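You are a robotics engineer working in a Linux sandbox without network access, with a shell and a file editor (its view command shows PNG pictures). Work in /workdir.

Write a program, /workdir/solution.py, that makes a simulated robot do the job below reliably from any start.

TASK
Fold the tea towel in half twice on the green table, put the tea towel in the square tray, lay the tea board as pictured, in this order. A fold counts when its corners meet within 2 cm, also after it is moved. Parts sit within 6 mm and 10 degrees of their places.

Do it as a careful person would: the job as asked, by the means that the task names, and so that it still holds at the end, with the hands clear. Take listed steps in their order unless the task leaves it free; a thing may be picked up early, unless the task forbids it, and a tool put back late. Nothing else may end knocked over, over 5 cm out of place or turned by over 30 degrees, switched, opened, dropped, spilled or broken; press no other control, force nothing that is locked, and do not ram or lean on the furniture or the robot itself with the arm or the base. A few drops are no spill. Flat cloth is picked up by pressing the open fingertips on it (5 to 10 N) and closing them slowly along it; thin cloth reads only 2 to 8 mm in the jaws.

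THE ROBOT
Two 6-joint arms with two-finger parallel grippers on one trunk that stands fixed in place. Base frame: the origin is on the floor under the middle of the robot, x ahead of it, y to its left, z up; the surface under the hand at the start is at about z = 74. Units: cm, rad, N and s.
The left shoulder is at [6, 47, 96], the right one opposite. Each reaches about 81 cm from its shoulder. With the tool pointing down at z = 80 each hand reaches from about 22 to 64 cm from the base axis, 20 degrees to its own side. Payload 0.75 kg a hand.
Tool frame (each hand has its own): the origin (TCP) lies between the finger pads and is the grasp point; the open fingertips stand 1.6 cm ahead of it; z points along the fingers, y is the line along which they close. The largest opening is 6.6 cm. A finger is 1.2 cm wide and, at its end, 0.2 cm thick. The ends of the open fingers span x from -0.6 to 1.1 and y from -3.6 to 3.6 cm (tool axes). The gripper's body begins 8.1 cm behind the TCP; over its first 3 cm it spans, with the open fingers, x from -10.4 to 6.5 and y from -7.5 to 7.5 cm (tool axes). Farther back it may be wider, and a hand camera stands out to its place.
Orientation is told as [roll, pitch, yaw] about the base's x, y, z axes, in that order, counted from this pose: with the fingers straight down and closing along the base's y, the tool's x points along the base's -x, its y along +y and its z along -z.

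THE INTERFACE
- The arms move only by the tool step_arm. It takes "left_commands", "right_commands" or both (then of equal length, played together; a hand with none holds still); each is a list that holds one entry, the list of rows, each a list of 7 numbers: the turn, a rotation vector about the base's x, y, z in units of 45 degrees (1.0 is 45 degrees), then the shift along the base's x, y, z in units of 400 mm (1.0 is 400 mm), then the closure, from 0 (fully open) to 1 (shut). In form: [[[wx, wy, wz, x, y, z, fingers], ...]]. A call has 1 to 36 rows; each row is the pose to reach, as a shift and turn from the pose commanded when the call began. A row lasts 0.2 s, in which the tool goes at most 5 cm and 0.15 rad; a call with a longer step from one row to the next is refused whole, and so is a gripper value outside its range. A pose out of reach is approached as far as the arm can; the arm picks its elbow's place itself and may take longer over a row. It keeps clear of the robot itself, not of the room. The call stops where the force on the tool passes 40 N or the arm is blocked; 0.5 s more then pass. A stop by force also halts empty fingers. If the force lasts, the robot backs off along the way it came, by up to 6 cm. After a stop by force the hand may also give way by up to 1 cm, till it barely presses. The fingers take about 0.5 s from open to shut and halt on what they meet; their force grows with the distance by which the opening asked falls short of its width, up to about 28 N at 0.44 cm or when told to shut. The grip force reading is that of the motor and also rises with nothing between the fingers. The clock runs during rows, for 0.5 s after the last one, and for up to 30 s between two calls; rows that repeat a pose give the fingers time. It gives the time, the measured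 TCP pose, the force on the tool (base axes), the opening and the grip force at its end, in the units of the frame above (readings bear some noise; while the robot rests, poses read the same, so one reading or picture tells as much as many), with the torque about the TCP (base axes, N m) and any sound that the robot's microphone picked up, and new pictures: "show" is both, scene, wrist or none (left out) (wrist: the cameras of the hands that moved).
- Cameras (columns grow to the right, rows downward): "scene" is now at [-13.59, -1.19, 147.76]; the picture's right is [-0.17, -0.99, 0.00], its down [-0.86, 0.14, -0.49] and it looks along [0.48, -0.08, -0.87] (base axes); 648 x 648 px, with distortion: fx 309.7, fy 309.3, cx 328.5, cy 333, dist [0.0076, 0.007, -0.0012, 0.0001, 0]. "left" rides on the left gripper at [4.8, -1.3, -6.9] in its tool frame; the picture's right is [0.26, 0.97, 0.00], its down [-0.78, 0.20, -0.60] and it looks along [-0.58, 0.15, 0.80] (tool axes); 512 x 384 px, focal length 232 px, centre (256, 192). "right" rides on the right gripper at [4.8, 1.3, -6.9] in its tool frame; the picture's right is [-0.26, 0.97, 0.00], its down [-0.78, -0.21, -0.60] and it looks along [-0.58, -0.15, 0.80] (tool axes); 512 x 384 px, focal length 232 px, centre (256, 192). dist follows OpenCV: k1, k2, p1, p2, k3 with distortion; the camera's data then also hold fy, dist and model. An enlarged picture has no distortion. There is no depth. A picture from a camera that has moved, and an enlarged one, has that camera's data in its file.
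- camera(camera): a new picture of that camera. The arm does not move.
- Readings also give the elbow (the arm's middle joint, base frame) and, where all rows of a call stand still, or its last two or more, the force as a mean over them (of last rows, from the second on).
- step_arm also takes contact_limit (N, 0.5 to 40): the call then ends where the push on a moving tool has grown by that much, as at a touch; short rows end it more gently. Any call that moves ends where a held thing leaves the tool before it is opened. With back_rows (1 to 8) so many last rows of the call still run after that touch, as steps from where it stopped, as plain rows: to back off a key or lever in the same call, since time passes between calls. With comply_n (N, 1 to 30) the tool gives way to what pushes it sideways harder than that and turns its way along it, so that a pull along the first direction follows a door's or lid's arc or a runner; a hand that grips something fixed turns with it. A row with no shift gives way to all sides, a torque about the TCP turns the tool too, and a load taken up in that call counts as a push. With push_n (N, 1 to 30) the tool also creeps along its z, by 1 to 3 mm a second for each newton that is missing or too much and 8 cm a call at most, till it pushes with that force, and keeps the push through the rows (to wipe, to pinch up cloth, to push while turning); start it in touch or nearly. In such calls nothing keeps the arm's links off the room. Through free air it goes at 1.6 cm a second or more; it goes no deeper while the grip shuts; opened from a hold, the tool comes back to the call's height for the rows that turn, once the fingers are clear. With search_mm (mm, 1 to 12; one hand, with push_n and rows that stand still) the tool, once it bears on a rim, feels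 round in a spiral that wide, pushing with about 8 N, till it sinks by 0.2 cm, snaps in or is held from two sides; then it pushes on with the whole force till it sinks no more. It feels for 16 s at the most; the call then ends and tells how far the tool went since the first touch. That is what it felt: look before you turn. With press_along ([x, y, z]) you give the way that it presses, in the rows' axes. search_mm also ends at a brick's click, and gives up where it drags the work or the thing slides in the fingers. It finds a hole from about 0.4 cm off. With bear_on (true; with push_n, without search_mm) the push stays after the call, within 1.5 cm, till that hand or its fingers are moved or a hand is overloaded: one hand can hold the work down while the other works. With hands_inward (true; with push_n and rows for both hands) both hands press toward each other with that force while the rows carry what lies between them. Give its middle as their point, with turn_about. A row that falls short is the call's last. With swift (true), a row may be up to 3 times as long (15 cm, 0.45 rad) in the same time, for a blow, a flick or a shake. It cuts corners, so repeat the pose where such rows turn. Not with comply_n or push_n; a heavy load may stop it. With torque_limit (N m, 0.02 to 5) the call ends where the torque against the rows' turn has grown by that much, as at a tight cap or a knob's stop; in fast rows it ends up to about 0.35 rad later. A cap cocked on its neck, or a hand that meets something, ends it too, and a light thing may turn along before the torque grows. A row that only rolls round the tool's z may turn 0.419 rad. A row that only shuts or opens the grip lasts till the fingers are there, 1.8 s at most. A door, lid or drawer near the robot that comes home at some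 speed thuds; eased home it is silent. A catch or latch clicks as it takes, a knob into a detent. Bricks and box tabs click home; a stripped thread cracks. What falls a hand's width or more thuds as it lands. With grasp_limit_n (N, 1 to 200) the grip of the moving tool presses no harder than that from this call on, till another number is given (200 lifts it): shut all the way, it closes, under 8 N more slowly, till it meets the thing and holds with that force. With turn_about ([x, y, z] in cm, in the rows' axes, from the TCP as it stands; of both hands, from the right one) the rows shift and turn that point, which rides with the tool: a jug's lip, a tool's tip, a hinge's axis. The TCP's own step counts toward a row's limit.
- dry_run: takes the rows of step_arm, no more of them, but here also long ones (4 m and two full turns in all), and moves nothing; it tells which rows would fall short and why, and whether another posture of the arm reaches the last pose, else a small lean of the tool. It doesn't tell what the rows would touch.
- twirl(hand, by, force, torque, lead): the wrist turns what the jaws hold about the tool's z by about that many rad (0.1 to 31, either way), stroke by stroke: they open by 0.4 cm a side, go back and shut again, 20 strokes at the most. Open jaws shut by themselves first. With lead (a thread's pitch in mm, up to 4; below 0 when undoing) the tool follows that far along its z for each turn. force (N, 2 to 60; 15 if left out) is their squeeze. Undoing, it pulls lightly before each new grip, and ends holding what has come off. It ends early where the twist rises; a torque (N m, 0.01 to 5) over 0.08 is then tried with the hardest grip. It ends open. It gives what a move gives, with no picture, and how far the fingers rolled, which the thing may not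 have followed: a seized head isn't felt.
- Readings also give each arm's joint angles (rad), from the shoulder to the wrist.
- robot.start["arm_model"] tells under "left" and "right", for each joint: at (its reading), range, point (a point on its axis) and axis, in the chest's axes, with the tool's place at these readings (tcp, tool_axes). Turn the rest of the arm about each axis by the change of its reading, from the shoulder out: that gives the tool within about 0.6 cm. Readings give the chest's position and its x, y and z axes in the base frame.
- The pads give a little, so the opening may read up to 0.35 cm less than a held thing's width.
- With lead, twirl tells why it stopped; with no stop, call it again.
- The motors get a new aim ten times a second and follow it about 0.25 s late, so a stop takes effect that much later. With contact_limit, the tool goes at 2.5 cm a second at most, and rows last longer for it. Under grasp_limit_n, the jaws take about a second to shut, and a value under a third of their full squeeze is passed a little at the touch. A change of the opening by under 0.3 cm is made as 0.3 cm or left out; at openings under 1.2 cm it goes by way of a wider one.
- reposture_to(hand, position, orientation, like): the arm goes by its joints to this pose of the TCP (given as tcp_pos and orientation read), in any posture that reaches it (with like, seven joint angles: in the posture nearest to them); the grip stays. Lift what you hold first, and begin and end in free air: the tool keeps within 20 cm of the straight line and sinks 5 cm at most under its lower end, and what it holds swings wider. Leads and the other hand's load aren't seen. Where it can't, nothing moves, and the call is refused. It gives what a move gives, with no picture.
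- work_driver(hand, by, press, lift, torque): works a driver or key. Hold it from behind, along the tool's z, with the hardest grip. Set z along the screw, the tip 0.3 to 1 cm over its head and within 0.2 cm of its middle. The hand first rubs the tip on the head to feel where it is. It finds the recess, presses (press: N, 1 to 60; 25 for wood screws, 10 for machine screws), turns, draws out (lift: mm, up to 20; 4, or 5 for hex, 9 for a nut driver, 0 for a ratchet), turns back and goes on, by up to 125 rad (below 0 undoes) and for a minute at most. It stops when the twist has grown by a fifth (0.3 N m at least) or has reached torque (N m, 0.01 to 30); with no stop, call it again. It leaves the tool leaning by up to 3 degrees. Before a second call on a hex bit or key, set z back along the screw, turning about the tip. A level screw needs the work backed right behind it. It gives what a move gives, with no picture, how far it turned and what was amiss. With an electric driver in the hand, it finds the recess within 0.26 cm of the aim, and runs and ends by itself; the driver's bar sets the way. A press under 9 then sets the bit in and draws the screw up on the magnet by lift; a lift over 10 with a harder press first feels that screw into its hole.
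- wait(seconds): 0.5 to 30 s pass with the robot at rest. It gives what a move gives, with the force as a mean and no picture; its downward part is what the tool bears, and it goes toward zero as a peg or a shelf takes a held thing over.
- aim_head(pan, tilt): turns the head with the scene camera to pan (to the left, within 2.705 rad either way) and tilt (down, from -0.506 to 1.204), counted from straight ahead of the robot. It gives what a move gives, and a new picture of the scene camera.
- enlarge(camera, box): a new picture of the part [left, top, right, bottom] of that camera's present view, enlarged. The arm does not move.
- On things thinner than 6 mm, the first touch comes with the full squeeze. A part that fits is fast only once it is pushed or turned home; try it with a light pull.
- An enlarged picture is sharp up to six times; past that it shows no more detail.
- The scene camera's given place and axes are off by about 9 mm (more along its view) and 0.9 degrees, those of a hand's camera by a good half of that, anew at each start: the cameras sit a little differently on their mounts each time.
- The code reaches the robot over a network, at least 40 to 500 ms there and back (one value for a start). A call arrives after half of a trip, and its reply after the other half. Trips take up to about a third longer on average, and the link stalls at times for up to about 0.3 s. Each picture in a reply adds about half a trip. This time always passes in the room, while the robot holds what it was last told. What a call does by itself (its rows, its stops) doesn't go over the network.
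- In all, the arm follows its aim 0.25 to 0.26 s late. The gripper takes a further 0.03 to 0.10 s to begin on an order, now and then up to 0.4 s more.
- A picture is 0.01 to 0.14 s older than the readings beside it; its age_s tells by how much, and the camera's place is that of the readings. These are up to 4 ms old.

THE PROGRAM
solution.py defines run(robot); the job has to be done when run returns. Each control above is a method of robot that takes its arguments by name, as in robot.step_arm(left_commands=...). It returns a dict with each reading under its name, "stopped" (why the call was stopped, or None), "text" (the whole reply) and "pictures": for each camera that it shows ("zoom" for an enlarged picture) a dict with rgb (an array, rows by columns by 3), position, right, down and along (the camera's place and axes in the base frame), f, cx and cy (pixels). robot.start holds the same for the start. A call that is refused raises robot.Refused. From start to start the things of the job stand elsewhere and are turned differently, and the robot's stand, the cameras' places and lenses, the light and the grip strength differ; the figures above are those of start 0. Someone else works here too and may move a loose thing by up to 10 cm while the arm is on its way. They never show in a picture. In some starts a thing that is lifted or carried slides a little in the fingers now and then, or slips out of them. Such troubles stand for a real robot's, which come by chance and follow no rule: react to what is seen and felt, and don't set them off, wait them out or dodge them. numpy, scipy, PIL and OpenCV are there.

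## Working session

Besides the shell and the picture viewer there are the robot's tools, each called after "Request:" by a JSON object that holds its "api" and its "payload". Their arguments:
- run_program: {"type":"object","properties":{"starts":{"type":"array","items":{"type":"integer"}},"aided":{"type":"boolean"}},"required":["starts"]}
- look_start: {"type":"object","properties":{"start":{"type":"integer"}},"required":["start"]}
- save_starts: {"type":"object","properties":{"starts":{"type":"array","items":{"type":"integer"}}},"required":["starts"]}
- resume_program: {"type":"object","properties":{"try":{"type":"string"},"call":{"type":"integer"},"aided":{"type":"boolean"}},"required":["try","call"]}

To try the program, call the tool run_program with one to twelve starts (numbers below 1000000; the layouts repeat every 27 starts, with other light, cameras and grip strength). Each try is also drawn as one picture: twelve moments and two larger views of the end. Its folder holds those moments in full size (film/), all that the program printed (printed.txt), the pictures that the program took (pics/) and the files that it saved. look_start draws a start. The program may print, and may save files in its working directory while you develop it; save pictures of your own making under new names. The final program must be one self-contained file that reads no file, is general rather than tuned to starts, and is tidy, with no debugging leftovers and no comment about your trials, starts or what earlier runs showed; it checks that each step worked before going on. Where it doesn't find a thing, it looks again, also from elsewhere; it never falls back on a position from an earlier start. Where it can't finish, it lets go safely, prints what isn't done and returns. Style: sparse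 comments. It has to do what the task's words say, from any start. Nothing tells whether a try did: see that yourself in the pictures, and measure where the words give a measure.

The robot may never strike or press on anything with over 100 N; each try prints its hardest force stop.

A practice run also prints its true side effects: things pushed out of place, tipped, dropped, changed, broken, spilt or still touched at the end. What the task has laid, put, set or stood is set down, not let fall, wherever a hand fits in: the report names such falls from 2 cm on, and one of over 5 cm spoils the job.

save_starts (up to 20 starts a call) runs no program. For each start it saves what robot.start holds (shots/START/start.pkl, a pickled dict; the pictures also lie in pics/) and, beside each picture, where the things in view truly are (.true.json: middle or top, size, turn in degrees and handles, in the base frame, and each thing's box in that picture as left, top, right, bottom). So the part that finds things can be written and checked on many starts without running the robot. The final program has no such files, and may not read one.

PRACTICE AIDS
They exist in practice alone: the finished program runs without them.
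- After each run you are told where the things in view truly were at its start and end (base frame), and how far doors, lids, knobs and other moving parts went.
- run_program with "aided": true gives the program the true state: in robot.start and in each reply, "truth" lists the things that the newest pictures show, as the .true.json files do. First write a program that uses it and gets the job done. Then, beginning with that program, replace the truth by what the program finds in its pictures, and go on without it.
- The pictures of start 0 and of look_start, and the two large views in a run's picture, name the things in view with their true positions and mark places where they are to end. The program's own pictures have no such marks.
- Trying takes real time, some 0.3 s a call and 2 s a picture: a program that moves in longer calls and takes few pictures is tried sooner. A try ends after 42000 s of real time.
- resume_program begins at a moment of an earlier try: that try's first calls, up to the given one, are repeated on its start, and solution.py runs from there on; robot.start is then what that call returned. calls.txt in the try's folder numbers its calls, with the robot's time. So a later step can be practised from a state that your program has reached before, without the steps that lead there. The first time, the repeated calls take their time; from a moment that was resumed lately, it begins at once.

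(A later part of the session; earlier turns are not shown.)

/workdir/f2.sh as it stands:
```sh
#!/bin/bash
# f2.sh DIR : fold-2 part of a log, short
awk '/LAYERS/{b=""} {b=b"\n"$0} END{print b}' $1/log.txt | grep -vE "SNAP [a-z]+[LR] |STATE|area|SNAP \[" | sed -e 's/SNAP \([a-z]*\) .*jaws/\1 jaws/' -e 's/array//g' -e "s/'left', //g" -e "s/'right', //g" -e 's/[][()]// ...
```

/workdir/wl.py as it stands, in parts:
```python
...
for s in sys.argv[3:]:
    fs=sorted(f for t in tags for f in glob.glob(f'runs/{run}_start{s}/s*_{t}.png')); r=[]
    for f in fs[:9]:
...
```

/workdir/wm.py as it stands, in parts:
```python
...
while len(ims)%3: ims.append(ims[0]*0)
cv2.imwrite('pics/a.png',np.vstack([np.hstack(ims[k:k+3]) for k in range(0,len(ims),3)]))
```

View /workdir/pics/b.png

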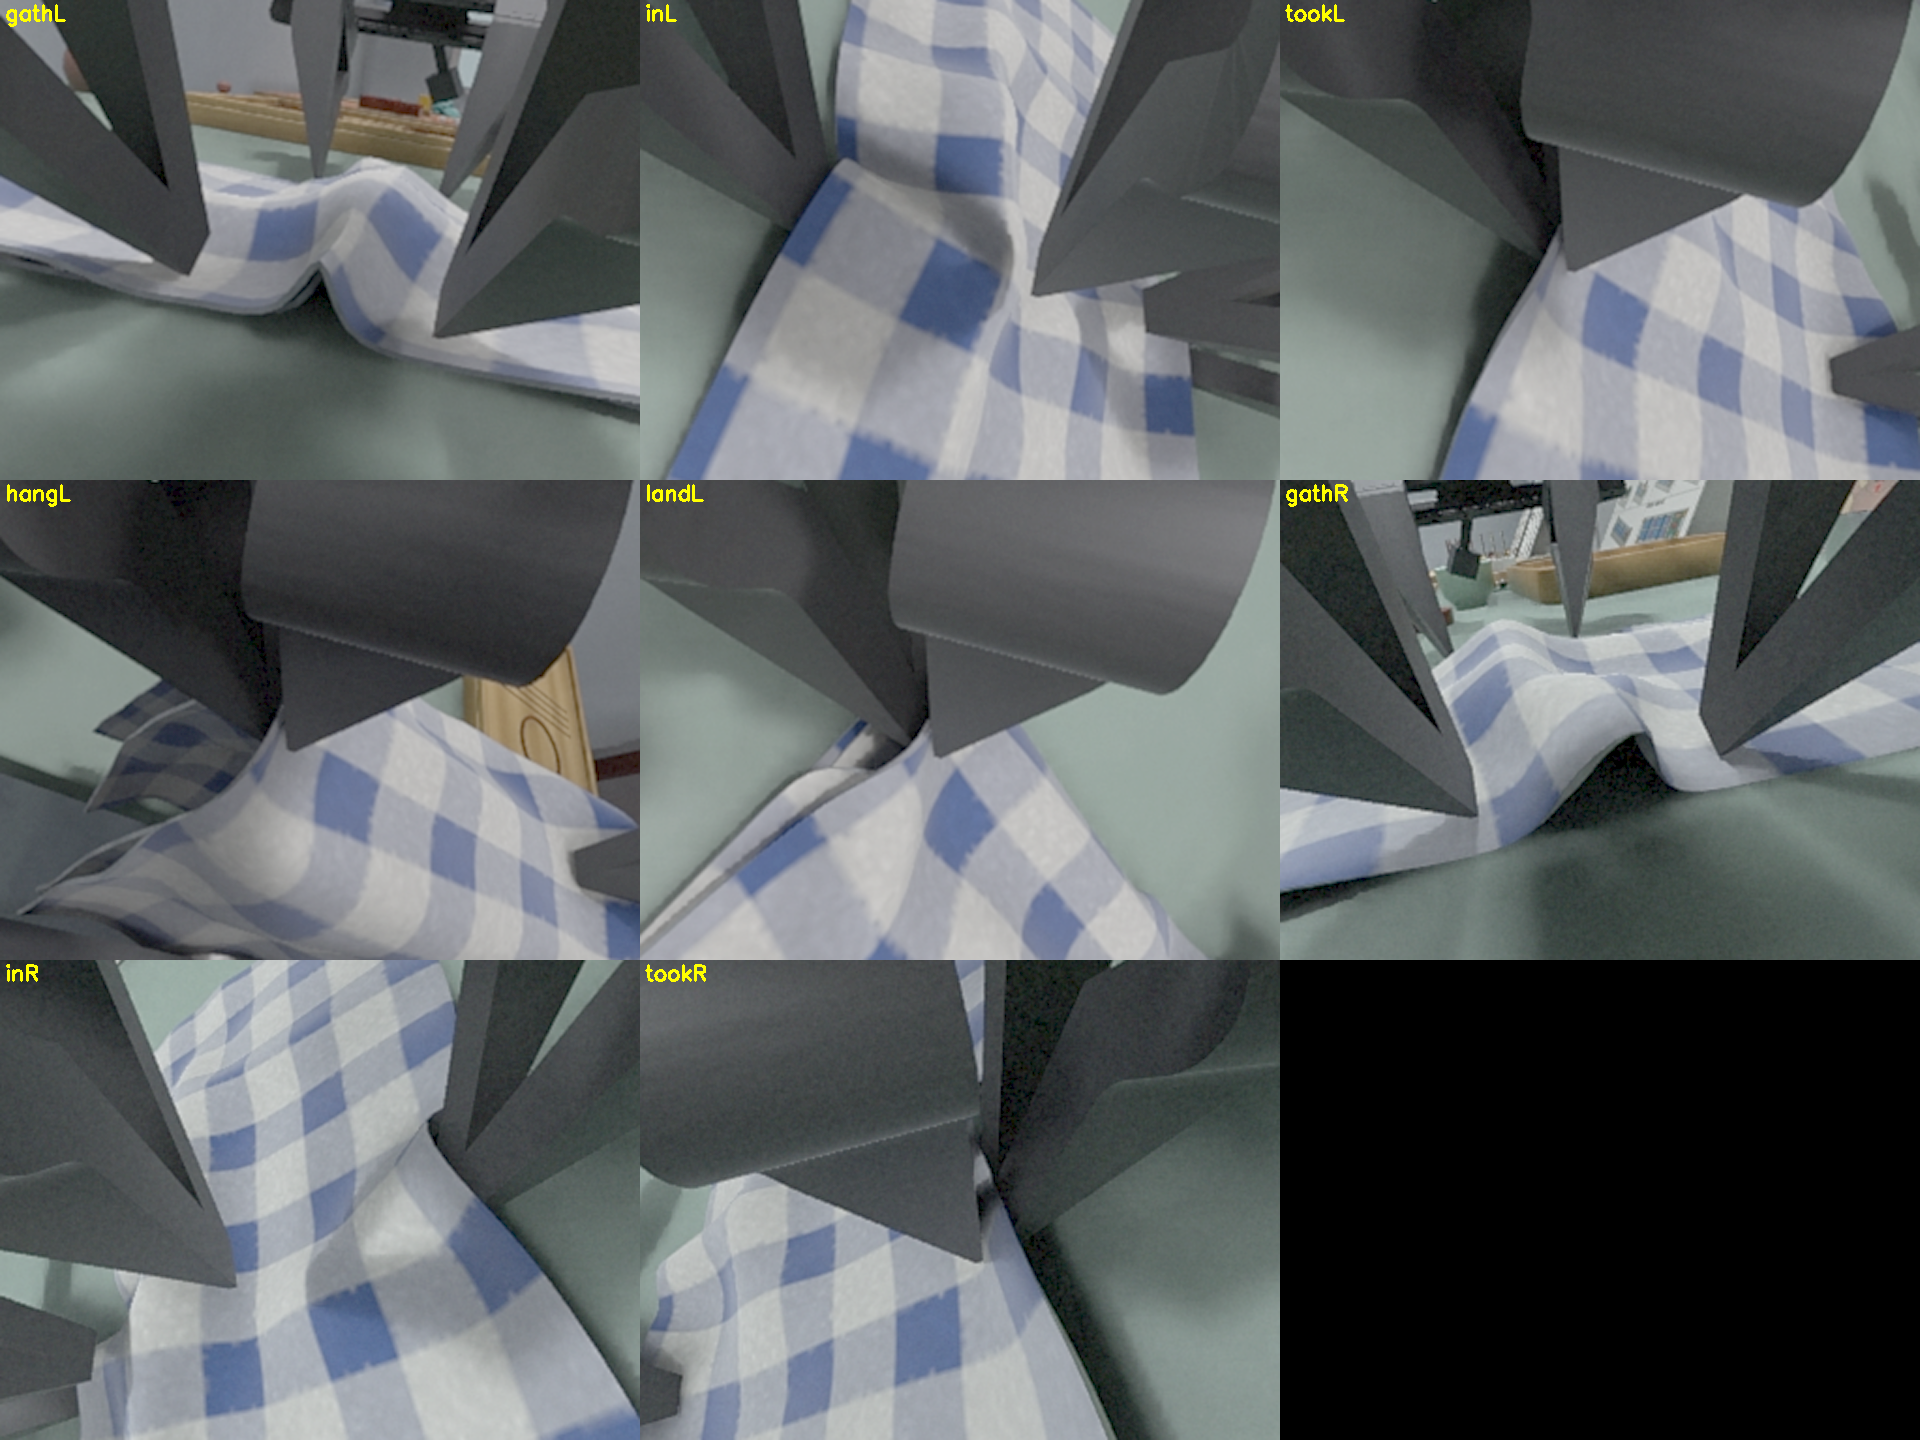

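```bash
cd /workdir
cp src/h_folder.py data/h_folder_075.py; cat src/g_cloth.py; sed -n 1,140p src/a_core.py
```

```text
# ---------------------------------------------------------------- seeing the towel

TOWEL = 28.5
CHECK = 3.45
PACE = 0.25


def printed(u, v):
    """How dark the checks are at places on the towel, counted from its white corner."""
    first, second = (np.clip(0.5 + (0.775 - np.abs((w + 0.45) % CHECK - CHECK / 2)) / 0.2, 0, 1) for w in (u, v))
    return first + second + 1.2 * first * second


def standardised(samples):
    return unit(samples - samples.mean(-1, keepdims=True))


def patch(along, across, step=0.2):
    return Grid((along[0], across[0]), (along[1] + 0.01, across[1] + 0.01), step).xy.reshape(-1, 2)


def left_of(direction):
    return np.stack([-direction[..., 1], direction[..., 0]], -1)


def crossing(first, second):
    """Where two lines meet, each given as a point and a normal."""
    return np.linalg.solve([first[1], second[1]], [first[0] @ first[1], second[0] @ second[1]])


class Cloth:
    """The towel seen from above: its outline, counter-clockwise, and where that is hem and corner."""

    def __init__(self, view, centre, floor, others, ground):
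        self.grid = grid = Grid(centre[:2] - 30, centre[:2] + 30, 0.1)
        red, light, blue = np.moveaxis(grid.rectify(view, view.levels, floor + 0.1), -1, 0)
        self.ink = blue - red - light
        self.mask = towel_patch(view, grid, others, ground[MAP.index(grid.xy)], floor + 0.1)
        if not self.mask.any():
            raise Trouble("the towel is not in sight")
        contours = cv2.findContours(np.uint8(self.mask.T), cv2.RETR_EXTERNAL, cv2.CHAIN_APPROX_NONE)[0]
        points = grid.low + grid.step * max(contours, key=len)[::-1, 0]
        points = ndimage.gaussian_filter1d(points, 1.5, axis=0, mode="wrap")
        way = np.cumsum(norm(points - np.roll(points, 1, 0)))
        self.outline = np.stack([np.interp(np.arange(way[0], way[-1], PACE), way, v) for v in points.T], 1)
        self.tangents = unit(ndimage.gaussian_filter1d(self.outline, 1 / PACE, axis=0, order=1, mode="wrap"))
        self.middle, self.area = grid.xy[self.mask].mean(0), self.mask.sum() * grid.step ** 2

    def likeness(self, origins, directions, points, patterns):
        """How well patches laid at origins along directions match each pattern, at best over small turns and shifts."""
        best = -1.0
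        for angle in (-0.14, -0.07, 0.0, 0.07, 0.14):
            along = heading(angle_of(directions) + angle)[:, None]
            for shift in (-0.15, 0.0, 0.15):
                xy = origins[:, None] + points[:, :1] * along + (points[:, 1:] + shift) * left_of(along)
                seen = sample(self.ink, (xy - self.grid.low)[..., ::-1] / self.grid.step)
                best = np.maximum(best, standardised(seen) @ standardised(patterns).T)
        return best

    @cached_property
    def hems(self):
        """For each point of the outline, its likeness to the towel's white hem and to its blue one."""
        points = patch((-1.9, 1.9), (0.15, 2.95))
        u, v = points.T
        patterns = [printed(u + phase, depth) for depth in (v, TOWEL - v) for phase in np.arange(16) * CHECK / 16]
        return self.likeness(self.outline, self.tangents, points, np.array(patterns)).reshape(-1, 2, 16).max(-1)

    @cached_property
    def tips(self):
        """The outline's sharp points as (index, turn of the outline there, likeness to a corner of the towel)."""
        arm = int(2.2 / PACE)
        onward, back = (unit(np.roll(self.outline, -k, 0) - self.outline) for k in (arm, -arm))
        bend = wrap(angle_of(onward) - angle_of(-back))
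        index = np.flatnonzero((bend > 0.7) & (bend == ndimage.maximum_filter1d(bend, 2 * arm + 1, mode="wrap")))
        points = patch((0.15, 3.0), (0.15, 3.0))
        u, v = points.T
        patterns = np.array([printed(a, b) for a in (u, TOWEL - u) for b in (v, TOWEL - v)])
        along = heading(angle_of(onward + back)[index] - np.pi / 4)
        match = np.max([self.likeness(self.outline[index] + shift * along, along, points, patterns)
                        for shift in (-0.3, -0.15, 0.0)], (0, 2))
        return list(zip(index, bend[index], match))

    def pairs(self, crosswise=0.0):
        """Pairs of outline points to lift the towel by, the best first: (worth, first, second, known to be taut).

        Points on a hem are better than points on a fold, and best if they lie on the same hem.
        Pairs that lie one ahead of the other are worth so much more as crosswise says.
        """
        count, likeness, kind = len(self.outline), self.hems.max(1), self.hems.argmax(1)
        corners, tips = (np.array([index for index, _, match in self.tips if match > least], int) for least in (0.9, 0.72))
        cramped = 4 - np.min(cdist(self.outline, self.outline[tips]), 1, initial=4)
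        first, second = np.mgrid[:count:2, :count:2].reshape(2, -1)
        chord, steps = self.outline[second] - self.outline[first], (second - first) % count
        length, hem = norm(chord), np.clip((likeness - 0.72) / 0.18, 0, 1)
        askew = sum(np.abs(wrap(angle_of(self.tangents[index]) - angle_of(chord))) for index in (first, second))
        hemmed = np.cumsum(np.tile(likeness > 0.85, 2)) * PACE
        hemmed = hemmed[first + steps] - hemmed[first]
        same = ((kind[first] == kind[second]) & (steps * PACE < 27)
                & np.all((corners - first[:, None]) % count > steps[:, None], 1))
        straight = np.clip(1.2 - askew, 0, 1)
        alone = 5 * hem - 1.2 * cramped
        worth = (0.5 * np.minimum(length, 41 - length) + alone[first] + alone[second]
                 + same * hem[first] * hem[second] * (3 + straight * (5 + 0.3 * np.minimum(hemmed, 20))))
        for start, end in zip(corners, np.roll(corners, -1)):
            whole = (end - start) % count
            if norm(self.outline[end] - self.outline[start]) > max(TOWEL - 3.5, whole * PACE - 3.5):
                worth += 6 * ((first - start) % count + steps < whole)
        worth += crosswise * unit(chord)[:, 0] ** 2
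        worth[(length < 8) | (length > 26) | (2 * steps > count)] = -np.inf
        taut = same & (straight == 1) & (hemmed > length - 2)
        while worth.max(initial=-np.inf) > -np.inf:
            best = np.argmax(worth)
            yield worth[best], first[best], second[best], taut[best]
            worth[np.abs(first - first[best]) + np.abs(second - second[best]) < 2.5 / PACE] = -np.inf

    def side(self, outward, low=-0.35, high=0.35):
        """A line along part of the side that faces a direction, as a point and its outward normal."""
        ahead, aside = self.outline @ outward, self.outline @ left_of(outward)
        share = (aside - aside.min()) / np.ptp(aside) - 0.5
        facing = (share > low) & (share < high) & (self.tangents @ left_of(outward) > 0.7)
        points = self.outline[facing & (ahead > np.max(ahead[facing], initial=-np.inf) - 3)]
        if len(points) < 6:
            raise Trouble("the towel has no straight side")
        dx, dy, x, y = cv2.fitLine(np.float32(points), cv2.DIST_L1, 0, 0.01, 0.01)[:, 0].astype(float)
        normal = np.array([dy, -dx])
        return np.array([x, y]), normal * np.sign(normal @ outward)

    @cached_property
    def corners(self):
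        """Where the four sides meet: near left, near right, far right, far left."""
        yaw = wrap(4 * enclosing_box(self.outline)[0][2]) / 4
        sides = [self.side(heading(yaw + quarter * np.pi / 2)) for quarter in (1, 2, 3, 0)]
        return np.array([crossing(sides[k], sides[(k + 1) % 4]) for k in range(4)])

    @cached_property
    def ends(self):
        """For each of the corners, the tip of the outline near it that is most like a corner of the towel."""
        index, _, match = map(np.array, zip(*self.tips))
        return self.outline[index[np.argmax(match - 0.08 * cdist(self.corners, self.outline[index]), 1)]]

    @property
    def is_open(self):
        """Whether it lies spread out but for some pleats."""
        return self.area > 0.76 * TOWEL ** 2 and norm(self.ends - np.roll(self.ends, 1, 0)).min() > TOWEL - 9

    @cached_property
    def ears(self):
        """The corners that are turned over."""
        if not self.is_open:
            return []
        index, _, match = map(np.array, zip(*self.tips))
        lack = cdist(self.corners, self.outline)
        return [k for k in range(4) if 0.85 < lack[k].min() < 6.5 and not np.any((match > 0.88) & (lack[k, index] < 3.5))]

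    def flaws(self, width, length):
        """How far the sides differ from a rectangle's, how far the outline strays, and the worst lack at a corner."""
        corners = self.corners
        sides = np.roll(corners, -1, 0) - corners
        inside = np.min([(self.outline - corner) @ left_of(unit(side)) for corner, side in zip(corners, sides)], 0)
        lack = [norm(self.outline - corner).min() for corner in corners]
        return norm(sides) - [width, length, width, length], np.abs(inside).max(), max(lack)

    def whiteness(self, outward):
        """Near 1 if the side that faces a direction is the white hem, near -1 if the opposite one is."""
        facing = self.tangents @ left_of(outward)
        white, blue = np.maximum(self.hems - 0.75, 0).T
        return np.tanh(np.sum((white - blue) * np.sign(facing) * (np.abs(facing) > 0.9)) / 3)

    def halfway(self, near, far, inward):
        """The middle of a side: there a white stripe ends, as counted from the white hem."""
        along, shifts = unit(far - near), np.arange(-1.7, 1.71, 0.05)
        points = (near + far) / 2 + shifts[:, None] * along
        xy = points[:, None] + np.arange(0.6, 4, 0.1)[:, None] * inward
        rise = np.mean(self.grid.read(self.ink, xy + 0.15 * along) - self.grid.read(self.ink, xy - 0.15 * along), 1)
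        middle = points[np.argmax((np.abs(rise) + self.whiteness(-along) * rise) * np.exp(-shifts ** 2 / 3))]
        rim = self.outline[np.argmin(norm(self.outline - middle))]
        return middle + ((rim - middle) @ inward) * inward

    def middle_line(self):
        """The middles of the left and the right side, and the direction from the one to the other."""
        near_left, near_right, far_right, far_left = self.corners
        across = unit(near_right + far_right - near_left - far_left)
        return [self.halfway(near_left, far_left, across), self.halfway(near_right, far_right, -across)], across
"""Fold the tea towel twice, put it in the tray, then lay the tea board. Units: cm, rad, N."""
from dataclasses import dataclass, replace
from functools import cache, cached_property
from itertools import islice, permutations, product

import cv2
import numpy as np
from scipy import ndimage
from scipy.optimize import least_squares
from scipy.sparse import coo_matrix
from scipy.sparse.csgraph import dijkstra
from scipy.spatial.distance import cdist
from scipy.spatial.transform import Rotation

TABLE = 74.0
HANDS = ("left", "right")
SHOULDER = {"left": np.array([6.0, 47.0, 96.0]), "right": np.array([6.0, -47.0, 96.0])}
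UPPER_ARM, FOREARM, HAND_LENGTH = 30.585, 30.0, 20.0
TIP = 1.6
JAW = 6.6
UP = np.array([0.0, 0.0, 1.0])
FINGERS_DOWN = np.diag([-1.0, 1.0, -1.0])
FLANGE = np.array([[0.0, 0.0, 1.0], [0.0, 1.0, 0.0], [-1.0, 0.0, 0.0]])
WORK_AREA = (16.0, -70.0), (90.0, 56.0)
PARK = {"left": np.array([30.0, 45.0, 104.0]), "right": np.array([26.0, -52.0, 104.0])}


class Trouble(Exception):
    """A step did not work out."""


# ---------------------------------------------------------------- geometry

def norm(v):
    return np.linalg.norm(v, axis=-1)


def unit(v):
    return v / np.maximum(norm(v), 1e-9)[..., None]


def wrap(angle):
    return (angle + np.pi) % (2 * np.pi) - np.pi


def heading(angle):
    return np.stack([np.cos(angle), np.sin(angle)], -1)


def angle_of(v):
    return np.arctan2(v[..., 1], v[..., 0])


def at(xy, z):
    xy = np.asarray(xy, float)[..., :2]
    return np.concatenate([xy, np.broadcast_to(z, xy.shape[:-1])[..., None]], -1)


def turn(vector):
    return cv2.Rodrigues(np.array(vector, float))[0]


def turn_vector(matrix):
    return Rotation.from_matrix(matrix).as_rotvec()


def rx(a):
    return turn([a, 0, 0])


def ry(a):
    return turn([0, a, 0])


def rz(a):
    return turn([0, 0, a])


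def tool(yaw, lean=0.0, toward=0.0):
    """Tool axes: turned by yaw about the vertical, then the fingers leant toward a heading."""
    return turn([lean * np.sin(toward), -lean * np.cos(toward), 0]) @ rz(yaw) @ FINGERS_DOWN


def bearing(hand, point):
    return angle_of(np.asarray(point)[:2] - SHOULDER[hand][:2])


def lean_and_yaw(hand, position, axes):
    """Split tool axes into a lean vector and a yaw on the branch that the wrist can roll to."""
    side = np.cross(-UP, axes[:, 2])
    lean = unit(side) * np.arctan2(norm(side), -axes[2, 2])
    yaw = angle_of((turn(-lean) @ axes @ FINGERS_DOWN)[:, 0])
    waist = bearing(hand, position - HAND_LENGTH * axes[:, 2])
    return np.append(lean[:2], waist + wrap(yaw - waist))


def forward(hand, q):
    waist = rz(q[0])
    forearm = waist @ ry(q[1] + q[2] - np.pi / 2)
    wrist = SHOULDER[hand] + UPPER_ARM * (waist @ ry(q[1]))[:, 2] + FOREARM * forearm[:, 0]
    axes = forearm @ rx(q[3]) @ ry(q[4]) @ rx(q[5]) @ FLANGE
    return wrist + HAND_LENGTH * axes[:, 2], axes


def inverse(hand, position, axes):
    wrist = position - HAND_LENGTH * axes[:, 2] - SHOULDER[hand]
    waist = angle_of(wrist)
    cosine = (wrist @ wrist - UPPER_ARM ** 2 - FOREARM ** 2) / (2 * UPPER_ARM * FOREARM)
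    elbow = np.arccos(np.clip(cosine, -1, 1))
    shoulder = (np.arctan2(norm(wrist[:2]), wrist[2])
                - np.arctan2(FOREARM * np.sin(elbow), UPPER_ARM + FOREARM * np.cos(elbow)))
    m = (rz(waist) @ ry(shoulder + elbow - np.pi / 2)).T @ axes @ FLANGE.T
    return np.array([waist, shoulder, elbow, np.arctan2(m[1, 0], -m[2, 0]),
                     np.arccos(np.clip(m[0, 0], -1, 1)), np.arctan2(m[0, 1], m[0, 2])])


# An arm's errors: six encoder offsets, turn and shift of its camera, shift and tilt of its base, the shoulder's sag.
ARM_SPREAD = np.r_[0.012, 0.008, 0.008, 0.04, 0.03, 0.05, [0.007] * 3, [0.4] * 3, 0.45, 0.25, 0.12, 0.003, 0.003, 0.001]
ARM_USUAL = np.r_[np.zeros(17), 0.0015]


def joint_errors(q, errors):
    moment = np.sin(q[1]) + 0.7 * np.sin(q[1] + q[2]) + 0.2 * np.sin(q[1] + q[2] + q[4])
    return errors[:6] + [0, errors[17] * moment, 0, 0, 0, 0]


def true_pose(hand, position, axes, errors):
    q = inverse(hand, position, axes)
    position, axes = forward(hand, q + joint_errors(q, errors))
    tilt = turn([errors[15], errors[16], 0])
    return SHOULDER[hand] + errors[12:15] + tilt @ (position - SHOULDER[hand]), tilt @ axes


def nominal_pose(hand, position, axes, errors):
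    tilt = turn([errors[15], errors[16], 0]).T
    q = inverse(hand, SHOULDER[hand] + tilt @ (position - SHOULDER[hand] - errors[12:15]), tilt @ axes)
    return forward(hand, q - joint_errors(q, errors))


def friction(q):
```

```bash
cd /workdir && sed -n 140,330p src/a_core.py; sed -n 1,60p src/e_porter.py; cat dry.py d6.py exp/r17.py
```

```text
def friction(q):
    """How far each joint trails its aim while it slides."""
    return np.array([0.0027, 0.0128 + 0.0116 * abs(np.sin(q[1])), 0.008, 0.0015, 0.004, 0.0026])


def sag(q):
    return np.array([0.0, 0.03 * np.sin(q[1]), 0.0, 0.0, 0.0, 0.0])


def within_limits(aims):
    """Split the steps of all hands where one is too long for a row."""
    split = {hand: rows[:1] for hand, rows in aims.items()}
    for k in range(len(next(iter(aims.values()))) - 1):
        steps = {hand: (rows[k + 1][0] - rows[k][0], turn_vector(rows[k + 1][1] @ rows[k][1].T))
                 for hand, rows in aims.items()}
        count = 1 + int(max(max(norm(shift) / 4.9, norm(spin) / 0.147) for shift, spin in steps.values()))
        for hand, (shift, spin) in steps.items():
            position, axes, _ = aims[hand][k]
            split[hand] += [(position + part * shift, turn(part * spin) @ axes, aims[hand][k + 1][2])
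                            for part in np.arange(1, count + 1) / count]
    return split


def strain(hand, position, axes):
    """How near a pose is to the arm's limits: 0 is easy, above 1 is out of reach."""
    q = inverse(hand, position, axes)
    stretch = norm(position - HAND_LENGTH * axes[:, 2] - SHOULDER[hand])
    return max(0.0, (stretch - 55) / 4.3, (21 - stretch) / 4, (q[1] - 1.25) / 0.14, (abs(q[3]) - 1.0) / 0.6,
               (q[4] - 1.8) / 0.27, (0.45 - q[4]) / 0.25, (abs(q[5]) - 2.2) / 0.6)


def lean_to_reach(hand, point, stretch=58.0):
    """The least outward lean that brings the TCP to a point."""
    toward = bearing(hand, point)
    for lean in np.arange(0, 1.3, 0.02):
        if norm(point - HAND_LENGTH * tool(0, lean, toward)[:, 2] - SHOULDER[hand]) < stretch:
            break
    return lean


def reaching(hand, point, yaw):
    return tool(yaw, lean_to_reach(hand, point), bearing(hand, point))


# ---------------------------------------------------------------- pictures

class View:
    """A picture with its pinhole camera; axes holds right, down and along as columns."""

    def __init__(self, rgb, f, centre, position, axes, green=None):
        self.rgb, self.f, self.centre = rgb, f, np.asarray(centre, float)
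        self.position, self.axes, self.green = position, axes, green

    @classmethod
    def of(cls, picture):
        u, _, v = np.linalg.svd(np.stack([picture[k] for k in ("right", "down", "along")], 1))
        return cls(picture["rgb"], picture["f"], [picture["cx"] - 0.5, picture["cy"] - 0.5],
                   np.array(picture["position"], float), u @ v)

    def placed(self, position, axes, green=None):
        return View(self.rgb, self.f, self.centre, position, axes, green)

    def table_colour(self):
        colours = Grid(*WORK_AREA, 0.5).rectify(self, self.rgb, TABLE).reshape(-1, 3).astype(np.float32)
        red, green, blue = colours.T
        return np.median(colours[(2 * green > 1.06 * (red + blue)) & (green > 0.95 * red) & (green > 40)], 0) + 2

    @cached_property
    def levels(self):
        """Log colours, with the green table at zero."""
        return np.log((cv2.GaussianBlur(self.rgb.astype(np.float32), (0, 0), 1.0) + 2) / self.green)

    @cached_property
    def tones(self):
        light = self.levels[..., 1]
        red, blue = self.levels[..., 0] - light, self.levels[..., 2] - light
        grey = (red > 0.06) & (red < 0.3) & (blue > -0.08) & (blue < 0.3)
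        clay = (red > 0.4) & (red + blue > 0.33)
        cloth = (red + blue > 0.12) & (red < 0.26) & (blue > 0.0)
        masks = {"green": np.hypot(red, blue) < 0.085, "clay": clay, "dark clay": clay & (light < -1.45),
                 "wood": (blue < -0.25) & (np.abs(red + blue) < 0.2), "white": grey & (light > -0.45),
                 "steel": grey | ((light < -1.2) & (red < 0.4) & (blue > -0.1)), "cloth": cloth,
                 "blue": cloth & (blue > 0.125), "navy": cloth & (blue > 0.33), "lit": light > -0.4,
                 "seen": self.rgb.max(-1) > 0}
        return {name: mask.astype(np.float32) for name, mask in masks.items()}

    def project(self, points):
        local = (points - self.position) @ self.axes
        return self.centre + self.f * local[..., :2] / np.maximum(local[..., 2:], 0.1)

    def ray(self, pixels):
        return at((np.asarray(pixels) - self.centre) / self.f, 1.0) @ self.axes.T

    def on_plane(self, pixels, z):
        rays = self.ray(pixels)
        return self.position + rays * ((z - self.position[2]) / np.minimum(rays[..., 2:], -1e-3))

    def pixels_per_cm(self, points):
        return self.f / np.maximum((points - self.position) @ self.axes[:, 2], 0.1)

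    def inside(self, pixels, margin=1):
        return np.all((pixels >= margin) & (pixels < np.array(self.rgb.shape[1::-1]) - 1 - margin), -1)


def sample(image, pixels):
    pixels = np.asarray(pixels, np.float32)
    return cv2.remap(image, pixels[..., 0], pixels[..., 1], cv2.INTER_LINEAR)


def disc(radius):
    size = 2 * int(round(radius)) + 1
    return cv2.getStructuringElement(cv2.MORPH_ELLIPSE, (size, size))


def grown(mask, radius):
    return cv2.dilate(np.uint8(mask), disc(radius)) > 0


def shrunk(mask, radius):
    return cv2.erode(np.uint8(mask), disc(radius)) > 0


class Grid:
    """A patch of a level plane as an array: rows along x, columns along y."""

    def __init__(self, low, high, step):
        self.low, self.step = np.asarray(low, float), step
        axes = [np.arange(a, b, step) for a, b in zip(low, high)]
        self.xy = np.stack(np.meshgrid(*axes, indexing="ij"), -1)
        self.shape = self.xy.shape[:2]

    def rectify(self, view, image, z):
        return sample(image, view.project(at(self.xy, z)))

    def read(self, image, xy):
        index = (np.asarray(xy)[..., :2] - self.low) / self.step
        flat = ndimage.map_coordinates(image, index.reshape(-1, 2).T, order=1)
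        return flat.reshape(index.shape[:-1])

    def index(self, xy):
        index = np.round((np.asarray(xy)[..., :2] - self.low) / self.step).astype(int)
        return tuple(np.moveaxis(np.clip(index, 0, np.array(self.shape) - 1), -1, 0))

    def distance_to(self, mask):
        return cv2.distanceTransform(np.uint8(~mask), cv2.DIST_L2, cv2.DIST_MASK_PRECISE).clip(0, 1e3) * self.step

    def outline(self, mask):
        return self.low + self.step * cv2.convexHull(np.argwhere(mask).astype(np.int32))[:, 0]

    def peak(self, image):
        return self.xy[np.unravel_index(np.argmax(image), self.shape)]

    def ring_mean(self, image, inner, outer):
        n = int(outer / self.step) + 1
        radius = np.hypot(*np.mgrid[-n:n + 1, -n:n + 1]) * self.step
        kernel = ((radius >= inner) & (radius <= outer)).astype(np.float32)
        return cv2.filter2D(image.astype(np.float32), -1, kernel / kernel.sum(), borderType=cv2.BORDER_CONSTANT)


# ---------------------------------------------------------------- the robot

class Rig:
    """The robot in true coordinates: readings and commands pass through the calibration."""

    def __init__(self, robot):
        self.robot, self.reading = robot, robot.start
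        self.errors = {hand: ARM_USUAL for hand in HANDS}
        self.head_errors = np.zeros(6)
        self.closure = {hand: 0.0 for hand in HANDS}
        self.aim = {hand: self.joints(hand) - sag(self.joints(hand)) for hand in HANDS}
        self.lens = {name: View.of(picture) for name, picture in robot.start["pictures"].items()}
        self.green = {name: view.table_colour() for name, view in self.lens.items()}
        self.mount = {}
        for hand in HANDS:
            position, axes = self.read_pose(hand)
            self.mount[hand] = (axes.T @ (self.lens[hand].position - position), axes.T @ self.lens[hand].axes)

    def read_pose(self, hand):
        axes = Rotation.from_euler("xyz", self.reading[hand + "_orientation"]).as_matrix() @ FINGERS_DOWN
        return np.array(self.reading[hand + "_tcp_pos"]), axes

    def pose(self, hand):
        return true_pose(hand, *self.read_pose(hand), self.errors[hand])

    def position(self, hand):
        return self.pose(hand)[0]

    def axes(self, hand):
        return self.pose(hand)[1]

    def opening(self, hand):


# ---------------------------------------------------------------- planning grasps and ways

LEANS = np.radians([0, 10, 20, 30, 38, 45, 50, 55, 60])
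YAWS = np.radians(np.arange(0, 360, 10))


@cache
def gripper_points(opening):
    """Points on the gripper's hull in tool axes, each with how far it lies behind the fingertips."""
    points = [[x, side * (opening / 2 + y), TIP - back] for back in (0, 0.7, 1.4, 2.2, 3.5, 5, 6.5, 8) for side in (1, -1)
              for x in (-0.6 - 0.1 * back, 0, 0.6 + 0.22 * back) for y in (0, 0.3 + 0.33 * back)]
    points += [[x, y, -6.4] for x in (3.0, 6.5) for y in (-2.5, 0, 2.5)]
    points += [[x, y, z] for x in (-3.5, 0, 3.5) for y in (-7.5, -5.2, 5.2, 7.5) for z in (-8.1, -12)]
    points += [[x, y, z] for z, back in ((-8.1, -10.4), (-10.7, -10.4), (-13.3, -12.3), (-16, -12.3))
               for x in np.linspace(back, 6.5, 8) for y in (-3.3, 0, 3.3)]
    points += [[x, y, z] for x in (-5, 0, 5) for y in (-4, 0, 4) for z in (-19, -22.5)]
    return np.array(points), np.minimum(TIP - np.array(points)[:, 2], 9)


class Room:
    """Tells how far the gripper stays from a map of heights."""

    def __init__(self, heights):
        self.levels = TABLE + np.r_[np.arange(0, 10, 0.25), 20]
        self.gaps = np.stack([MAP.distance_to(heights > level + 0.01) for level in self.levels]) - MAP.step / 2

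    def spare(self, position, axes, opening):
        points, back = gripper_points(opening)
        points = position + points @ axes.T
        level = np.searchsorted(self.levels, points[:, 2] + 0.05 - 0.1 * back) - 1
        gaps = self.gaps[(np.maximum(level, 0), *MAP.index(points))]
        return np.where((level < 0) & (back > 2), -1, gaps - 0.08 * back).min()


def grasp_pose(thing, lean, yaw):
    kind, axes = thing.kind, tool(yaw, lean, yaw)
    height = kind.grip + (0.1 if kind is POT else 0.3) * np.sin(lean)
    return thing.foot + height * UP + (kind.depth - TIP) * axes[:, 2], axes


def grasp_costs(hand, thing, room):
    """What each grasp costs, by lean and by yaw from the thing's own; infinite if blocked or out of reach."""
    costs = np.full((len(LEANS), len(YAWS)), np.inf)
    distance = norm((thing.foot - SHOULDER[hand])[:2])
    off = np.abs(wrap(thing.yaw + YAWS - bearing(hand, thing.foot)))
    for row, lean in enumerate(LEANS):
        near_enough = np.hypot(distance - 22 * np.sin(lean) * np.cos(off), 20 * np.sin(lean) * np.sin(off)) < 60
        for column in np.flatnonzero(near_enough & (off < (1.5 if row and distance > 40 else 2.7))):
            position, axes = grasp_pose(thing, lean, thing.yaw + YAWS[column])
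            spare = room.spare(position, axes, thing.kind.jaws())
            effort = strain(hand, position, axes) if spare > 0.1 else 1
            if effort < 1:
                costs[row, column] = 1.5 * effort ** 2 + 3 * max(0, 1 - spare) + 0.15 * off[column]
    return costs + LEANS[:, None] * (1.5 if thing.kind in (CUP, INFUSER, LID) else 2.5)


@dataclass
class Plan:
# dry runs of Folder steps on saved states with a teleporting rig
from L import *
import time,sys
from seq import snapcloth
class FakeRig(Rig):
    def __init__(s):
        s.closure={h:0. for h in HANDS}; s.P={h:(PARK[h],tool(bearing(h,PARK[h]))) for h in HANDS}; s.worst=0; s.rows=0
    def pose(s,h): return s.P[h]
    def opening(s,h): return max(0.4,JAW*(1-s.closure[h]))
    def play(s,tracks,**o):
        for h,r in tracks.items():
            s.P[h]=r[-1][:2]; s.closure[h]=r[-1][2]; s.worst=max(s.worst,*(strain(h,p,a) for p,a,_ in r))
        s.rows+=len(r)
def folder(path):
    d=pickle.load(open(path,'rb')); scene=Scene.__new__(Scene); scene.__dict__.update(d['scene']); rig=scene.rig=FakeRig()
    scene.loose,scene.laid=[[Thing(KINDS[k],f,y,p) for k,f,y,p in d[n]] for n in('loose','laid')]
    F=Folder.__new__(Folder); F.rig,F.scene,F.porter=rig,scene,Porter(rig,scene); F.place=d['place']; F.home=F.place-2.3*AHEAD; F.map_room()
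    f=os.path.dirname(path)+'/s%03d.png'%(d['n']-1); v,cl=snapcloth(f); F.prepare=lambda *a:cl
    return F,cl,v
def states(run,s): return sorted(glob.glob(f'runs/{run}_start{s}/st*.pkl'),key=lambda p:int(p.split('/st')[-1][:-4]))
from dry import *
exec(open('exp/r18.py').read().split('def run')[0])
for v in VARS[:3]:
  V.update(v); print(v)
  for s,n,n2 in ((39,151,182),(57,202,245),(21,215,258),(48,190,229),(12,153,200),(95,0,0),(30,0,0),(3,0,0)):
    if not n:
        L=open(f'runs/072_start{s}/log.txt').read().split('LAYERS')[1]; import re; n,n2=map(int,re.findall(r'STATE st(\d+)',L)[:2])
    F,cl,v=folder(f'runs/072_start{s}/st{n}.pkl'); F.fin=None
    m,a=cl.middle_line(); c,g=F.plan_ridge(m,a); t=time.time()
    r=F.fold_again(cl); print(s,round(c,1),r,round(F.rig.worst,2),F.rig.rows,F.fin,round(time.time()-t,1),end=' | ')
    if F.fin is not None:
        p=F.plan_drawing(F.fin-7.5*AHEAD,AHEAD); print('draw',round(p[0],1),p[0]<99 and (round(p[1].pitch,2),p[4],F.porter.standing_in(p[3]) and 'clear'),'tray',F.scene.tray,end='')
    print()
F,cl,v=folder('runs/072_start57/st245.pkl')
for al in (0,1): V['along']=al; print(F.to_tray(cl))
def run(robot):
    robot,rig,scene,F=resume(robot,'/workdir/runs/072_start39/st151.pkl',False); S=instrument(robot,rig,scene,F,1e9); S['o']=[3,0,1,2]
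    V.update(name='a',stop=1)
    try:
        cl=F.look(MAP.outline(scene.towel)); second(robot,rig,scene,F,S,cl)
    except Trouble as e: say2('trouble',e)
    except Exception: log(traceback.format_exc()); print('crash')
```

```bash
cd /workdir && for s in 95 68 57 39 21 48; do echo "== $s"; ./f2.sh runs/075_start$s | grep -E "gath|took|hang| in " | cut -c1-170; done
```

```text
== 95
190 gath jaws 4.73, 4.69 tips 43.28, 3.62, 0.49, 43.09, -7.3 , 0.6 T13.1,-0.5,z0.3 A13.4,0.3,z0.1 B-13.2,0.1,z0.1 U-13.4,-0.1,z0.2 top 2.6 abs TU 43.45 26.5 AB 43.20 26.6
200 in jaws 4.15, 4.1 tips 42.25, 2.1 , 1.55, 42.21, -5.77, 1.54 T13.3,-0.4,z0.3 A13.6,0.5,z0.1 B-13.3,0.2,z0.1 U-13.5,-0.1,z0.2 top 2.7 abs TU 43.30 26.8 AB 43.05 26.9 
204 took jaws 0.85, 0.22 tips 41.98, 3. , 0.54, 42.06, -6.64, 0.75 T13.4,-0.5,z0.3 A13.6,0.3,z0.1 B-13.3,0.1,z0.1 U-13.7,-0.1,z0.2 top 2.3 abs TU 43.25 27.1 AB 42.95 26.9
209 hang jaws 0.92, 0.22 tips 20.95, 5.16, 16.81, 20.92, -5.11, 16.88 T3.0,-4.8,z6.4 A2.8,7.4,z0.3 B-3.1,1.3,z0.7 U-2.6,-4.0,z3.9 top 18.5 abs TU 21.30 5.6 AB 21.65 5.9 
== 68
151 gath jaws 4.64, 4.56 tips 42.38, 3.68, 0.45, 42.69, -7.98, 0.5 T12.9,-0.2,z0.4 A13.6,0.3,z0.1 B-12.9,0.0,z0.1 U-13.6,-0.2,z0.1 top 2.3 abs TU 43.04 26.5 AB 42.24 26.5
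161 in jaws 4.29, 4.21 tips 41.3 , 1.86, 1.6 , 41.61, -6.07, 1.48 T13.3,-0.2,z0.3 A14.2,0.3,z0.1 B-13.3,0.1,z0.1 U-14.1,-0.1,z0.1 top 2.2 abs TU 42.99 27.4 AB 42.14 27.5 
165 took jaws 0.23, 0.35 tips 41.45, 2.98, 0.74, 41.76, -7.1 , 0.72 T13.1,0.3,z0.4 A14.2,0.2,z0.1 B-13.3,-0.2,z0.1 U-14.0,-0.4,z0.1 top 1.7 abs TU 42.94 27.1 AB 42.04 27.
170 hang jaws 0.23, 0.2 tips 23.9 , 5.18, 16.62, 23.82, -5.45, 16.5 T1.1,-1.0,z6.1 A1.1,-0.4,z4.2 B0.1,1.9,z2.4 U-2.4,-0.4,z3.3 top 17.6 abs TU 24.14 3.5 AB 22.89 1.0 
== 57
184 gath jaws 4.59, 4.59 tips 41.56, 3.36, 0.45, 41.75, -7.72, 0.5 T12.6,-0.4,z0.3 A13.7,0.7,z0.3 B-12.7,0.1,z0.2 U-13.7,-0.3,z0.1 top 2.3 abs TU 42.07 26.3 AB 41.02 26.4
198 in jaws 4.25, 4.29 tips 40.79, 1.47, 2.2 , 40.73, -6.07, 1.54 T12.7,-0.5,z0.3 A13.9,0.6,z0.3 B-12.8,0.1,z0.2 U-13.9,-0.1,z0.1 top 2.8 abs TU 42.02 26.6 AB 40.87 26.7 
202 took jaws 0.22, 0.37 tips 40.44, 2.77, 0.73, 40.77, -6.88, 0.71 T13.1,-0.0,z0.4 A14.2,0.5,z0.3 B-13.2,-0.1,z0.2 U-14.1,-0.3,z0.2 top 2.4 abs TU 42.02 27.2 AB 41.02 27
207 hang jaws 0.26, 0.3 tips 24.56, 2.34, 16.71, 24.7 , -8.27, 16.8 T3.3,-1.0,z7.0 A3.6,-0.7,z6.4 B-3.4,1.3,z3.0 U-3.6,0.3,z3.4 top 17.9 abs TU 23.37 6.9 AB 23.12 7.0 
== 39
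142 gath jaws 4.55, 4.55 tips 41.14, 2.89, 0.5 , 40.71, -8.2 , 0.54 T12.9,-0.5,z0.2 A13.8,0.2,z0.1 B-12.9,-0.2,z0.1 U-13.7,0.4,z0.4 top 2.0 abs TU 42.49 26.6 AB 41.64 26.
156 in jaws 4.22, 4.22 tips 39.94, 0.99, 1.65, 39.69, -6.4 , 1.54 T13.1,-0.5,z0.2 A13.9,0.2,z0.1 B-13.2,-0.1,z0.1 U-13.9,0.4,z0.4 top 2.4 abs TU 42.29 27.0 AB 41.54 27.1 
160 took jaws 0.26, 0.86 tips 40.02, 1.94, 0.82, 39.74, -7.68, 0.52 T13.1,-0.5,z0.2 A13.8,0.2,z0.1 B-13.0,-0.2,z0.1 U-14.0,0.5,z0.4 top 2.7 abs TU 42.24 27.1 AB 41.39 26.
165 hang jaws 0.26, 0.76 tips 21.76, 1.74, 17.12, 21.8 , -8.31, 16.97 T1.3,0.5,z7.3 A1.7,-0.9,z6.9 B-0.9,0.5,z3.5 U-2.1,-0.1,z4.5 top 18.9 abs TU 21.69 3.4 AB 20.89 2.6 
== 21
161 gath jaws 4.55, 4.61 tips 43.46, 2.47, 0.47, 43.16, -8.72, 0.56 T12.8,-0.3,z0.2 A13.7,0.3,z0.1 B-12.9,0.2,z0.1 U-13.8,-0.2,z0.1 top 2.1 abs TU 44.30 26.6 AB 43.40 26.
175 in jaws 4.23, 4.28 tips 42.3 , 0.58, 1.81, 42.27, -7.04, 1.58 T13.2,-0.4,z0.2 A14.1,0.3,z0.1 B-13.2,0.3,z0.1 U-14.0,-0.1,z0.1 top 2.3 abs TU 44.10 27.2 AB 43.25 27.3 
179 took jaws 0.34, 0.22 tips 42.34, 1.86, 0.38, 41.97, -7.95, 0.56 T13.5,-0.4,z0.2 A14.3,0.2,z0.1 B-13.4,0.2,z0.1 U-14.3,-0.0,z0.1 top 2.5 abs TU 44.00 27.8 AB 43.15 27.
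184 hang jaws 0.31, 0.22 tips 22.01, 2.45, 16.34, 21.86, -8.75, 16.33 T2.3,-0.2,z5.5 A2.0,0.3,z4.3 B-2.0,0.2,z4.3 U-2.4,-0.4,z4.4 top 18.0 abs TU 22.45 4.7 AB 22.40 4.0 
== 48
166 gath jaws 4.56, 4.8 tips 43.97, 2.05, 0.48, 44.15, -8.78, 0.5 T12.7,-0.5,z0.2 A13.9,-0.0,z0.2 B-12.8,0.4,z0.1 U-13.8,0.2,z0.1 top 2.4 abs TU 44.62 26.5 AB 43.52 26.7
184 in jaws 4.22, 4.22 tips 42.68, 0.46, 1.6 , 43.21, -7.14, 1.53 T12.9,-0.5,z0.3 A14.0,0.1,z0.2 B-13.0,0.3,z0.1 U-13.9,0.1,z0.1 top 2.5 abs TU 44.37 26.8 AB 43.37 27.0 
188 took jaws 0.28, 0.84 tips 42.91, 1.49, 0.64, 43.15, -8.35, 0.51 T12.9,-0.5,z0.2 A13.8,-0.1,z0.1 B-12.9,0.5,z0.1 U-13.8,0.2,z0.1 top 2.3 abs TU 44.42 26.7 AB 43.52 26.
193 hang jaws 0.28, 0.9 tips 23.24, -0.99, 16.77, 23.39, -11.35, 16.69 T2.4,-0.8,z6.6 A2.5,-0.5,z5.2 B-2.5,1.1,z3.7 U-2.5,0.1,z4.2 top 18.2 abs TU 23.02 4.9 AB 22.97 5.0 
```

```bash
cd /workdir && cat > wm2.py <<'E'
# wm2.py RUN "starts" tags... : one row a start, wrist views upright
import sys,glob,cv2,numpy as np,os
run=sys.argv[1]; rows=[]; W=int(os.environ.get('W',400)); H=W*3//4
for s in sys.argv[2].split():
    ims=[]
    for t in sys.argv[3:]:
        f=sorted(glob.glob(f'runs/{run}_start{s}/s*_{t}.png'))
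        if not f: ims.append(np.zeros((H,W,3),np.uint8)); continue
        im=cv2.imread(f[int(os.environ.get('K',0))%len(f)]); h,w=im.shape[:2]
        if t[-1] in 'LR': im=np.uint8(255*(im[::-1,::-1][h//6:5*h//6,w//6:5*w//6]/255)**.5)
        else: im=im[h//8:7*h//8]
        im=cv2.resize(im,(W,H),interpolation=cv2.INTER_AREA)
        cv2.putText(im,s+' '+t,(5,16),0,.55,(0,255,255),2); ims.append(im)
    rows.append(np.hstack(ims))
cv2.imwrite('pics/a.png',np.vstack(rows))
E
W=330 python3 wm2.py 075 "95 39 48 12 21" gathL inL tookL gathR inR tookR
```

```text
(no output)
```

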